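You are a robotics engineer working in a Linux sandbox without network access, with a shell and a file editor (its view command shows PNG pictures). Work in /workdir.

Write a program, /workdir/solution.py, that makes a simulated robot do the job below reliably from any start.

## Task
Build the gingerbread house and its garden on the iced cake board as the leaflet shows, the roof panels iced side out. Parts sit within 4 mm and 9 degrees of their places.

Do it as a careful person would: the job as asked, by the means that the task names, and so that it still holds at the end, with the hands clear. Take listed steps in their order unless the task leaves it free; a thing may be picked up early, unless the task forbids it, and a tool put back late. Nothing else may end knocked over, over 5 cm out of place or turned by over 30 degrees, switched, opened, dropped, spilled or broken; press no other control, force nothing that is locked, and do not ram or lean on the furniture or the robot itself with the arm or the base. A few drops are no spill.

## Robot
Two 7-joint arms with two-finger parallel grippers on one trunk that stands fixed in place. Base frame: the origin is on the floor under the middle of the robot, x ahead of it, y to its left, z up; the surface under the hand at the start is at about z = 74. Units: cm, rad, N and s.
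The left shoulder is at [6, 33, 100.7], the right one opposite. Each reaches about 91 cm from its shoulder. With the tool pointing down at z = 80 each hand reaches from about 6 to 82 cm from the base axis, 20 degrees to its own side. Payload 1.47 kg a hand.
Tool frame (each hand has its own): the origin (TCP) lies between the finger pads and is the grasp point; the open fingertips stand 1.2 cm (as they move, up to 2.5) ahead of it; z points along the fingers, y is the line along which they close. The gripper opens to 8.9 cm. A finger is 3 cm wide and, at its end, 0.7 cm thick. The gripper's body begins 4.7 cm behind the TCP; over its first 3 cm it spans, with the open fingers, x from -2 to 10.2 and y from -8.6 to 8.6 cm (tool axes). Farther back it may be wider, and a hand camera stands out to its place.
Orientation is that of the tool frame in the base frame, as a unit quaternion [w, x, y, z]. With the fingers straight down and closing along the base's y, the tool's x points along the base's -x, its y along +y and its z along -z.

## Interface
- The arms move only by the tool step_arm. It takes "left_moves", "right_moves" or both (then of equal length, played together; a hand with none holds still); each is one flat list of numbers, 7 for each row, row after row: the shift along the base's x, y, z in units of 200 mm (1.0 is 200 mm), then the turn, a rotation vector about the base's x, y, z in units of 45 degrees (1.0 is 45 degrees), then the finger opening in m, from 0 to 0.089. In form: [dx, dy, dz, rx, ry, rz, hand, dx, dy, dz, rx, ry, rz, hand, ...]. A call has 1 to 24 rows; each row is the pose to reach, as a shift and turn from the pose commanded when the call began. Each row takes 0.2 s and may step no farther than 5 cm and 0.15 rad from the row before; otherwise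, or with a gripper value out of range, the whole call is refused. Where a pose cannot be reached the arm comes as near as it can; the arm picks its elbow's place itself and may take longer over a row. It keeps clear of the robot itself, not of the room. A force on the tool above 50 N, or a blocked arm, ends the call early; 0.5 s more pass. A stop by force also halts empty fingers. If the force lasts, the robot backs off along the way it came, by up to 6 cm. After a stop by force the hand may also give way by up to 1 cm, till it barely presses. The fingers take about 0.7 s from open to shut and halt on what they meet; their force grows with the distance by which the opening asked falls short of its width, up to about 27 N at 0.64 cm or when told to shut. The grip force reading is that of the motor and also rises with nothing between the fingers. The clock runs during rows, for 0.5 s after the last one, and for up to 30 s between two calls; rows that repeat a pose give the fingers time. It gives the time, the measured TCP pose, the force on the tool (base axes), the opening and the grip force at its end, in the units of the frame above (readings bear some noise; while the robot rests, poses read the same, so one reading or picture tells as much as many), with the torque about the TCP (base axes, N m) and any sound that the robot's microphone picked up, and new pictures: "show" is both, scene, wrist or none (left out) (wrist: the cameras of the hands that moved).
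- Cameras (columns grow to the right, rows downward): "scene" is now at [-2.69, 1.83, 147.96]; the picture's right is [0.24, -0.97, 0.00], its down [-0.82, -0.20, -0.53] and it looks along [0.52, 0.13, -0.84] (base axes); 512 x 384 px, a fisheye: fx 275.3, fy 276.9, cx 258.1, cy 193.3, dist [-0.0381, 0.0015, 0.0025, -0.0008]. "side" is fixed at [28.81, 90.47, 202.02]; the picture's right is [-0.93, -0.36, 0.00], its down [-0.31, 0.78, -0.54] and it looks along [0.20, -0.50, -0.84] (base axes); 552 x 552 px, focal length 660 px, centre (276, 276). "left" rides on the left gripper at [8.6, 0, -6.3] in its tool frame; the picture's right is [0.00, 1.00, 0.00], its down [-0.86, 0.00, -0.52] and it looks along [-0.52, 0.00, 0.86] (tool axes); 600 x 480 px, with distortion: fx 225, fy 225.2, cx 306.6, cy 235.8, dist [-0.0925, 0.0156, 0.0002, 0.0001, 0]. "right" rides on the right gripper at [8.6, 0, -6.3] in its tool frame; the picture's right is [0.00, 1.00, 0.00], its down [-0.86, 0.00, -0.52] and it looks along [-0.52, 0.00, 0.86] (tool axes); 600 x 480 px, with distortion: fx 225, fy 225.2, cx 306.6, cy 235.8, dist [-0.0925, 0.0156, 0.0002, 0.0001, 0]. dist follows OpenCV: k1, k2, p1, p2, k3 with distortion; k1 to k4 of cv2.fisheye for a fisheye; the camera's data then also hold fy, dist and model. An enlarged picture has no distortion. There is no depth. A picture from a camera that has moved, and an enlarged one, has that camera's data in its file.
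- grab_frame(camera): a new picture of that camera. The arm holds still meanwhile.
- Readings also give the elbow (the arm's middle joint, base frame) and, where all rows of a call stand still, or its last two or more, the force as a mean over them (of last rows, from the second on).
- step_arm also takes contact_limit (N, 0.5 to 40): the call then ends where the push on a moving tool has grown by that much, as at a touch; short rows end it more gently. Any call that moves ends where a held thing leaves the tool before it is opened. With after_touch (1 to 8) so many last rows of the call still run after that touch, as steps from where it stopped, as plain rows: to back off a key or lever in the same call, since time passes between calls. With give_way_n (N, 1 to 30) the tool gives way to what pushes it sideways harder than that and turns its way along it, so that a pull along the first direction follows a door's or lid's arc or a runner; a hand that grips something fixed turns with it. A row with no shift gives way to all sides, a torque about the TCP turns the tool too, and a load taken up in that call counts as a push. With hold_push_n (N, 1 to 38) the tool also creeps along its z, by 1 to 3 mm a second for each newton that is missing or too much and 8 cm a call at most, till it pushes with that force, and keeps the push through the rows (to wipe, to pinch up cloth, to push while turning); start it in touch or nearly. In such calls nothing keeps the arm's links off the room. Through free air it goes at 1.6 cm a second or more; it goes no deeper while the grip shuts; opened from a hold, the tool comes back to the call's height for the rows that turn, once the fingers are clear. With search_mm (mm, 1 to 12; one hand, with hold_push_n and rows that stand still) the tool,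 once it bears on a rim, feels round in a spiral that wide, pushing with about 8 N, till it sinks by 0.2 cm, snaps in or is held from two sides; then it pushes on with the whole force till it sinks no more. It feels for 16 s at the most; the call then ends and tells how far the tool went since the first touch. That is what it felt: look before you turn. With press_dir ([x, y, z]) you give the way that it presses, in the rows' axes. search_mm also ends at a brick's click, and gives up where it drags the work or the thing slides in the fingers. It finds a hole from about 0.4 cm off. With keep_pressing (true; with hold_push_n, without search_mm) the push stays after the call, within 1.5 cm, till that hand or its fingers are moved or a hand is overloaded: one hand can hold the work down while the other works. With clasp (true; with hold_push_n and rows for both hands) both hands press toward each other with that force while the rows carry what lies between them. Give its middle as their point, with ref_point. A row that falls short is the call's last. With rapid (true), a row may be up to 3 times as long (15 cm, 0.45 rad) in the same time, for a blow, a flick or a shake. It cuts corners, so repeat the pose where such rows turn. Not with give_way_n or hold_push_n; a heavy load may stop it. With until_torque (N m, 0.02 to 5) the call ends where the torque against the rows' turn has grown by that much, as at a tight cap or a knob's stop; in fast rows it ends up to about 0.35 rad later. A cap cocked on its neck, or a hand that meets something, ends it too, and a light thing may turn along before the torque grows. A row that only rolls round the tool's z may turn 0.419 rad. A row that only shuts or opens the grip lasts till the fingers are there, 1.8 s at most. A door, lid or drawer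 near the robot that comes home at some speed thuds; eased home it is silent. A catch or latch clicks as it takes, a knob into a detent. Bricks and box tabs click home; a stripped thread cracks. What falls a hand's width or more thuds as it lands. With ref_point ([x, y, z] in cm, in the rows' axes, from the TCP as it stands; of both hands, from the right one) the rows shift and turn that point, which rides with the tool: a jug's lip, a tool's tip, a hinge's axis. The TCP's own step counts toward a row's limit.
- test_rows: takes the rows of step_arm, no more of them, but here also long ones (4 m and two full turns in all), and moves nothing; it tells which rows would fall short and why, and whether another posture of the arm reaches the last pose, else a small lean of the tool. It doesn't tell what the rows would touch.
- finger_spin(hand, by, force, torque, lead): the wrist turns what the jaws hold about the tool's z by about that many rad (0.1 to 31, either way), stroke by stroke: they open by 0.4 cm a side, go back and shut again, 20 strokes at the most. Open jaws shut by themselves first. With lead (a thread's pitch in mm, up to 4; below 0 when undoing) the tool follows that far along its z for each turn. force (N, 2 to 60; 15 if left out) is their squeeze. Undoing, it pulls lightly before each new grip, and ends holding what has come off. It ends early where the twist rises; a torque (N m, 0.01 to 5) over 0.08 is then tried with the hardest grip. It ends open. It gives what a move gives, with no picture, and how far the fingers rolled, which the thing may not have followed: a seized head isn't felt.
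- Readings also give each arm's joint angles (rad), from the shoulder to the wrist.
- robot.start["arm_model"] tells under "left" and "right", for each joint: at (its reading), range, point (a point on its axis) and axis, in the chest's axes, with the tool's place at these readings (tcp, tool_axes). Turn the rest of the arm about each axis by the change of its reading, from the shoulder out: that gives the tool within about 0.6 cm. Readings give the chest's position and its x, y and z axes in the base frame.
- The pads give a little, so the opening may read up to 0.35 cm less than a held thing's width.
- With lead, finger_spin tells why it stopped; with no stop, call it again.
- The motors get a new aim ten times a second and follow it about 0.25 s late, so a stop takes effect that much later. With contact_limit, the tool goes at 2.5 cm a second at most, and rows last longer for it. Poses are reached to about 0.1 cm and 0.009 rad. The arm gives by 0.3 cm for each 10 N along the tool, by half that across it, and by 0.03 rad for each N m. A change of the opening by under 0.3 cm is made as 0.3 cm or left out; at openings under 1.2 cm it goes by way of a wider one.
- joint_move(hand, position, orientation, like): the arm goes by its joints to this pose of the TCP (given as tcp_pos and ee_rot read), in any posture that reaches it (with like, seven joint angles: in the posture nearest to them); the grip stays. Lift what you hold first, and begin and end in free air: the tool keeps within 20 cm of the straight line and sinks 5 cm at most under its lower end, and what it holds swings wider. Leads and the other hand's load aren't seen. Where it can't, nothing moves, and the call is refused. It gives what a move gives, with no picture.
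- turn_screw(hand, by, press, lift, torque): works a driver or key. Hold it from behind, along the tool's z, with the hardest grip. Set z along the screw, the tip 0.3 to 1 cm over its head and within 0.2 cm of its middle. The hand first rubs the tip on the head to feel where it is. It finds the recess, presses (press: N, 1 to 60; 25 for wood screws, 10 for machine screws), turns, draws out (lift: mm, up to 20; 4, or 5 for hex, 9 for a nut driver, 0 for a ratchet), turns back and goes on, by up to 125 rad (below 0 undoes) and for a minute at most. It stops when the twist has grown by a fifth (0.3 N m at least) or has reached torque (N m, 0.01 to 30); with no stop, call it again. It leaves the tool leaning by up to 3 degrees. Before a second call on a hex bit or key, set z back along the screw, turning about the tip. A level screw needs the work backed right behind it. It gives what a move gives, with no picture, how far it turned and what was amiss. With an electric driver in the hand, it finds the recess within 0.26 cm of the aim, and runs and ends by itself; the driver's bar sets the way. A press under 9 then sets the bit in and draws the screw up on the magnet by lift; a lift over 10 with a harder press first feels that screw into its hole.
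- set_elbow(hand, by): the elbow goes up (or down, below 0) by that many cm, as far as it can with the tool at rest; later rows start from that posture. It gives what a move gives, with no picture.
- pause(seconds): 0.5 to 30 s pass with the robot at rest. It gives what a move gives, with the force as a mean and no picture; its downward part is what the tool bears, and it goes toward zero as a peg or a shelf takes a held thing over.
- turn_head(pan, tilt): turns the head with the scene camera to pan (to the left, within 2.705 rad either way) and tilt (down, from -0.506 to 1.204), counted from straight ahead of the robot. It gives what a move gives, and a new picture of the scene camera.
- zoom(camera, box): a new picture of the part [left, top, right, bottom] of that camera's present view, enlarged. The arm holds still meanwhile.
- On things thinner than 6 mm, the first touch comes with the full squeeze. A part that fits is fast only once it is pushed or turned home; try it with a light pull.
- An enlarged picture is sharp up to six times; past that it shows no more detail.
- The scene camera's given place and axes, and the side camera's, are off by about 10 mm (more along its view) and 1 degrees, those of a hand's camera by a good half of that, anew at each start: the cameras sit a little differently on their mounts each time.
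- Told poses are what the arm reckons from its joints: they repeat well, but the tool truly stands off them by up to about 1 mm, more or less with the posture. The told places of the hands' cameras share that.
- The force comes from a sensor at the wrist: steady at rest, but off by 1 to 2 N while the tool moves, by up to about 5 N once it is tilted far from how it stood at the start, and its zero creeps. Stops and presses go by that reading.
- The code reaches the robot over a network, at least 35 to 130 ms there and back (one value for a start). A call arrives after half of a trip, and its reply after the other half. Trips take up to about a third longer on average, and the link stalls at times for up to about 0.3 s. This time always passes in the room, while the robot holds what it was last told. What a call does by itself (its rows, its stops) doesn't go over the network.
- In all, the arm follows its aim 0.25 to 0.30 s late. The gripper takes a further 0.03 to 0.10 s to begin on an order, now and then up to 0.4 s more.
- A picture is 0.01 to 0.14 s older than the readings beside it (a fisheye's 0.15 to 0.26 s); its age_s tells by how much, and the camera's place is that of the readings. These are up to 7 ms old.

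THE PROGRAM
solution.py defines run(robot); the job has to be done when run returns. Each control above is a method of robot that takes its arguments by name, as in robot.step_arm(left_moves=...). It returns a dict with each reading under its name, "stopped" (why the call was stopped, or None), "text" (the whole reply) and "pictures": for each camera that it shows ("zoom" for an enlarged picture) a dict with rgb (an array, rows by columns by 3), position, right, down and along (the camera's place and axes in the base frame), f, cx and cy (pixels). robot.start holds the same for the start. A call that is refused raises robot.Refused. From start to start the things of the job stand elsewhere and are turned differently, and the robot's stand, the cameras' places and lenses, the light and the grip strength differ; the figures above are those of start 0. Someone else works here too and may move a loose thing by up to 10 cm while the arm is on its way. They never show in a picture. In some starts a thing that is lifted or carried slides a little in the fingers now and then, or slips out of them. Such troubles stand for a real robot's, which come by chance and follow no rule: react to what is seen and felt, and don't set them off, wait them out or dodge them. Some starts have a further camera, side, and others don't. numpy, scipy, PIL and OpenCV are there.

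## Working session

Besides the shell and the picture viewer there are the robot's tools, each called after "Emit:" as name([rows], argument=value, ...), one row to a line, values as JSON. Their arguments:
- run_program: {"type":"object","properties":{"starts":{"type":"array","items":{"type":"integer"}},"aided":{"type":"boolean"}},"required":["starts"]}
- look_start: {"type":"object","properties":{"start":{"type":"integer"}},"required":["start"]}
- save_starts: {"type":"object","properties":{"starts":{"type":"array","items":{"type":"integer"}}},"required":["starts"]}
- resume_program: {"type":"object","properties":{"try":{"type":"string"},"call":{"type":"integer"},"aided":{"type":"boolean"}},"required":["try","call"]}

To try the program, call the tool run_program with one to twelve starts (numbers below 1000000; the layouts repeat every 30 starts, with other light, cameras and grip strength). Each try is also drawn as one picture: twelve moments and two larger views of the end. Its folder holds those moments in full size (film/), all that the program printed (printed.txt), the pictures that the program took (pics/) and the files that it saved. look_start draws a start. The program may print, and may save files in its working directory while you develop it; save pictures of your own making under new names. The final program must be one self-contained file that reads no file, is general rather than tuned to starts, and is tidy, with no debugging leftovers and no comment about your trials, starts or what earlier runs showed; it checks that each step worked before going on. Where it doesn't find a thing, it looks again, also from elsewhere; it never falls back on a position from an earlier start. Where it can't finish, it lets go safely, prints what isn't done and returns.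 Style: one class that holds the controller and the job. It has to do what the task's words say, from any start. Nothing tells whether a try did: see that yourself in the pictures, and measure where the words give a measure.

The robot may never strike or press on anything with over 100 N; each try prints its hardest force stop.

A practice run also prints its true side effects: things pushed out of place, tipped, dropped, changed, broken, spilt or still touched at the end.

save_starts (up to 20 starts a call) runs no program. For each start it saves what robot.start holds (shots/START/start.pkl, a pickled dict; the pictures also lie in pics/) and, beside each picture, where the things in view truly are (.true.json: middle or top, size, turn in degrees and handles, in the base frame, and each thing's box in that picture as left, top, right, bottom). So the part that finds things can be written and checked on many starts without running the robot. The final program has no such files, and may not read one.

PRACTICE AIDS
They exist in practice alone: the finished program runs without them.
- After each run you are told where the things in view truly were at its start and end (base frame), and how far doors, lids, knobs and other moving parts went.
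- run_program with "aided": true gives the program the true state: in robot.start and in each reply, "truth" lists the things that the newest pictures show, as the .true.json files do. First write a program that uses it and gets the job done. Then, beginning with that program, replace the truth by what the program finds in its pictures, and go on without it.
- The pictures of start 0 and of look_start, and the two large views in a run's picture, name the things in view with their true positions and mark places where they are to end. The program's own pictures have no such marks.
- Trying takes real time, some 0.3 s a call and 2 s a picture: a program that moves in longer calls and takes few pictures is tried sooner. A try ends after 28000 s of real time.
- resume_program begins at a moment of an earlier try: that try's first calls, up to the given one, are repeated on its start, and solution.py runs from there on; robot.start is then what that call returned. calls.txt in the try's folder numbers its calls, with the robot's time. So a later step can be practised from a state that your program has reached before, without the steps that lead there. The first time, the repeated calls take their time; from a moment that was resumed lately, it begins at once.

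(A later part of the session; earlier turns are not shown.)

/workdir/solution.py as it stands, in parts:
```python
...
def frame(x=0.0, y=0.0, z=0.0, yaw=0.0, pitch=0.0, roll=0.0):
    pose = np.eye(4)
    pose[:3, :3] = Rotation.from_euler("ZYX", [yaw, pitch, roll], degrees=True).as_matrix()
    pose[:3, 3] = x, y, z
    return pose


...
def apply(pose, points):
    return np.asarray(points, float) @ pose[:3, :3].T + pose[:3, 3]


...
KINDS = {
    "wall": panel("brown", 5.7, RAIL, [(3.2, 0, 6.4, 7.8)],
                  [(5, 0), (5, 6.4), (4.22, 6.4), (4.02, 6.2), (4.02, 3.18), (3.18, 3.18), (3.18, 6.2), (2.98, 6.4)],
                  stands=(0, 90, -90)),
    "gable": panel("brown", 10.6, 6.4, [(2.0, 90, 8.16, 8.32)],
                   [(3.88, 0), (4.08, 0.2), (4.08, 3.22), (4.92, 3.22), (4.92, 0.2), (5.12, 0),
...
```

View /tmp/end10.png

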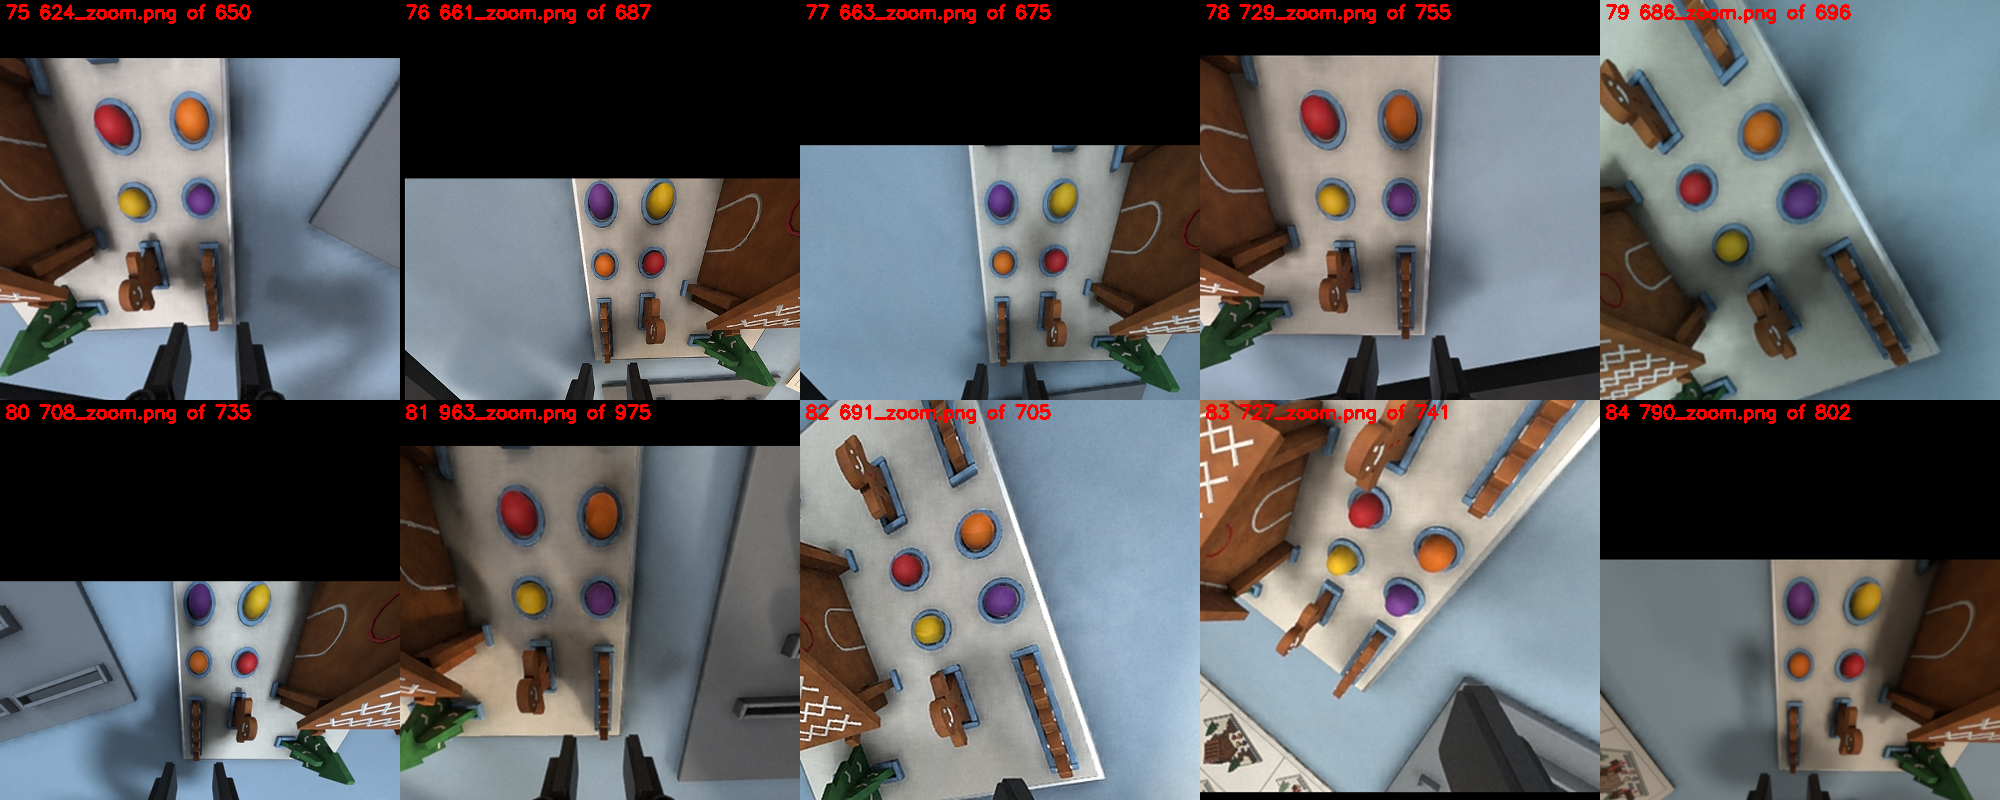

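```bash
cd /workdir; cat > /tmp/meas.py <<'E'
import sys; sys.path.insert(0,'/workdir'); sys.dont_write_bytecode=True
import numpy as np, solution as S
T={75:[(52.4,9.7,21),(46.6,12.3),(49.6,17.3),(47.9,12.7),(40.4,10),(40.5,9.9),(47.5,3.1),(47,-2.1),(55.1,15.4),(52.2,10.5),(54,15),(61.1,17.8),(61,17.9),(60.6,7.9),(64.2,4.2),(50.9,13.9)],
76:[(61.6,7.2,-93),(66.2,11.5),(69.6,6.9),(66.1,10.3),(66.6,17.9),(66.6,18),(57.5,14.5),(52.9,16.9),(65.7,2.5),(62.4,7.2),(65.8,3.8),(65.5,-3.9),(65.5,-3.9),(56.6,.5),(52,-1.4),(66.1,7)],
77:[(60.9,8.8,-91),(65.5,13.2),(69,8.7),(65.4,12),(65.6,19.8),(65.5,19.7),(56.5,16),(51.9,18.2),(65.3,4.2),(61.8,8.8),(65.3,5.5),(65.1,-2.2),(65.2,-2.2),(56.2,2),(51.5,-.1),(65.4,8.8)],
78:[(66.7,9.3,-15),(63.4,14.7),(68.7,17.1),(64.6,14.4),(57.1,16.4),(57.1,16.3),(58.7,6.6),(55.4,2.7),(72.1,12.5),(66.8,10.1),(70.9,12.7),(78.5,10.8),(78.5,10.8),(72.4,3.1),(73.2,-1.9),(67.8,13.6)],
79:[(47.5,14.8,-19),(44.6,20.5),(50,22.5),(45.8,20.2),(38.4,22.5),(38.3,22.5),(39.3,12.7),(35.7,9),(53.1,17.6),(47.7,15.6),(51.9,18),(59.3,15.5),(59.4,15.4),(52.6,8.3),(53.3,3.1),(48.8,19)],
80:[(54.4,15.7,-172),(59.4,11.9),(55.5,7.7),(58.2,11.9),(66,12.7),(66.1,12.7),(60.7,21.1),(62.4,26),(50.5,10.7),(54.4,14.9),(51.7,10.7),(44.1,9.8),(44,9.7),(46.9,19.2),(44,23.6),(55,11.3)],
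81:[(64.5,19.8,-1),(60,24.3),(64.6,27.8),(61.3,24.2),(53.5,24.3),(53.5,24.3),(57.4,15.4),(55.1,10.7),(69.1,24.1),(64.5,20.7),(67.8,24.2),(75.5,24),(75.4,24),(71.5,15.1),(73.5,10.4),(64.6,24.1)],
82:[(66.3,6.7,-91),(70.9,11.1),(74.4,6.6),(70.8,9.9),(70.9,17.5),(70.9,17.5),(61.9,13.8),(57.2,16),(70.8,2.1),(67.3,6.6),(70.9,3.4),(70.6,-4.4),(70.6,-4.4),(61.7,-.3),(57,-2.4),(70.8,6.6)],
83:[(47.1,3.1,179),(51.5,-1.5),(46.8,-5),(50.2,-1.3),(58,-1.7),(57.9,-1.6),(54.2,7.4),(56.5,12),(42.5,-1.2),(47,2.2),(43.7,-1.4),(36,-1.1),(35.9,-1.1),(40.2,7.7),(38.1,12.5),(46.9,-1.4)],
84:[(50.5,11.2,78),(45.1,7.7),(42.6,12.8),(45.4,8.9),(43.9,1.4),(43.9,1.5),(53.4,3.5),(57.7,.3),(47,16.5),(49.5,11.3),(46.8,15.2),(48.4,22.9),(48.4,22.9),(56.4,17.2),(61.5,18.3),(46.2,12)]}
N='wall gable roof_panel tree_foot tree_top man fence'.split()*2+['candy_stick']
L=[v for v in vars(S).values() if isinstance(v,(list,tuple)) and len(v)>10 and isinstance(v[0],tuple) and isinstance(v[0][0],str) and v[0][0]=='wall'][0]
P={}
for e in L:
    v=S.KINDS[e[0]].bodies[-1 if e[0]=='candy stick' else 0][0].verts; P.setdefault(e[0],[]).append(S.apply(e[3],(v.min(0)+v.max(0))/2)[:2])
for s,r in T.items():
    B=S.inv(S.frame(r[0][0],r[0][1],0,r[0][2])); d=[min(np.linalg.norm(S.apply(B,(*p,0))[:2]-q) for q in P[n.replace('_',' ')]) for n,p in zip(N,r[1:])]
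    print(s,'max mm',round(10*max(d),1),N[int(np.argmax(d))])
E
timeout 40 python /tmp/meas.py; cmp solution.py runs/054_start84/solution.py && echo unchanged
```

```text
75 max mm 2.3 fence
76 max mm 1.8 roof_panel
77 max mm 1.4 fence
78 max mm 2.4 tree_top
79 max mm 3.0 tree_top
80 max mm 2.1 roof_panel
81 max mm 2.1 tree_foot
82 max mm 1.7 roof_panel
83 max mm 1.8 roof_panel
84 max mm 1.7 candy_stick
unchanged
```

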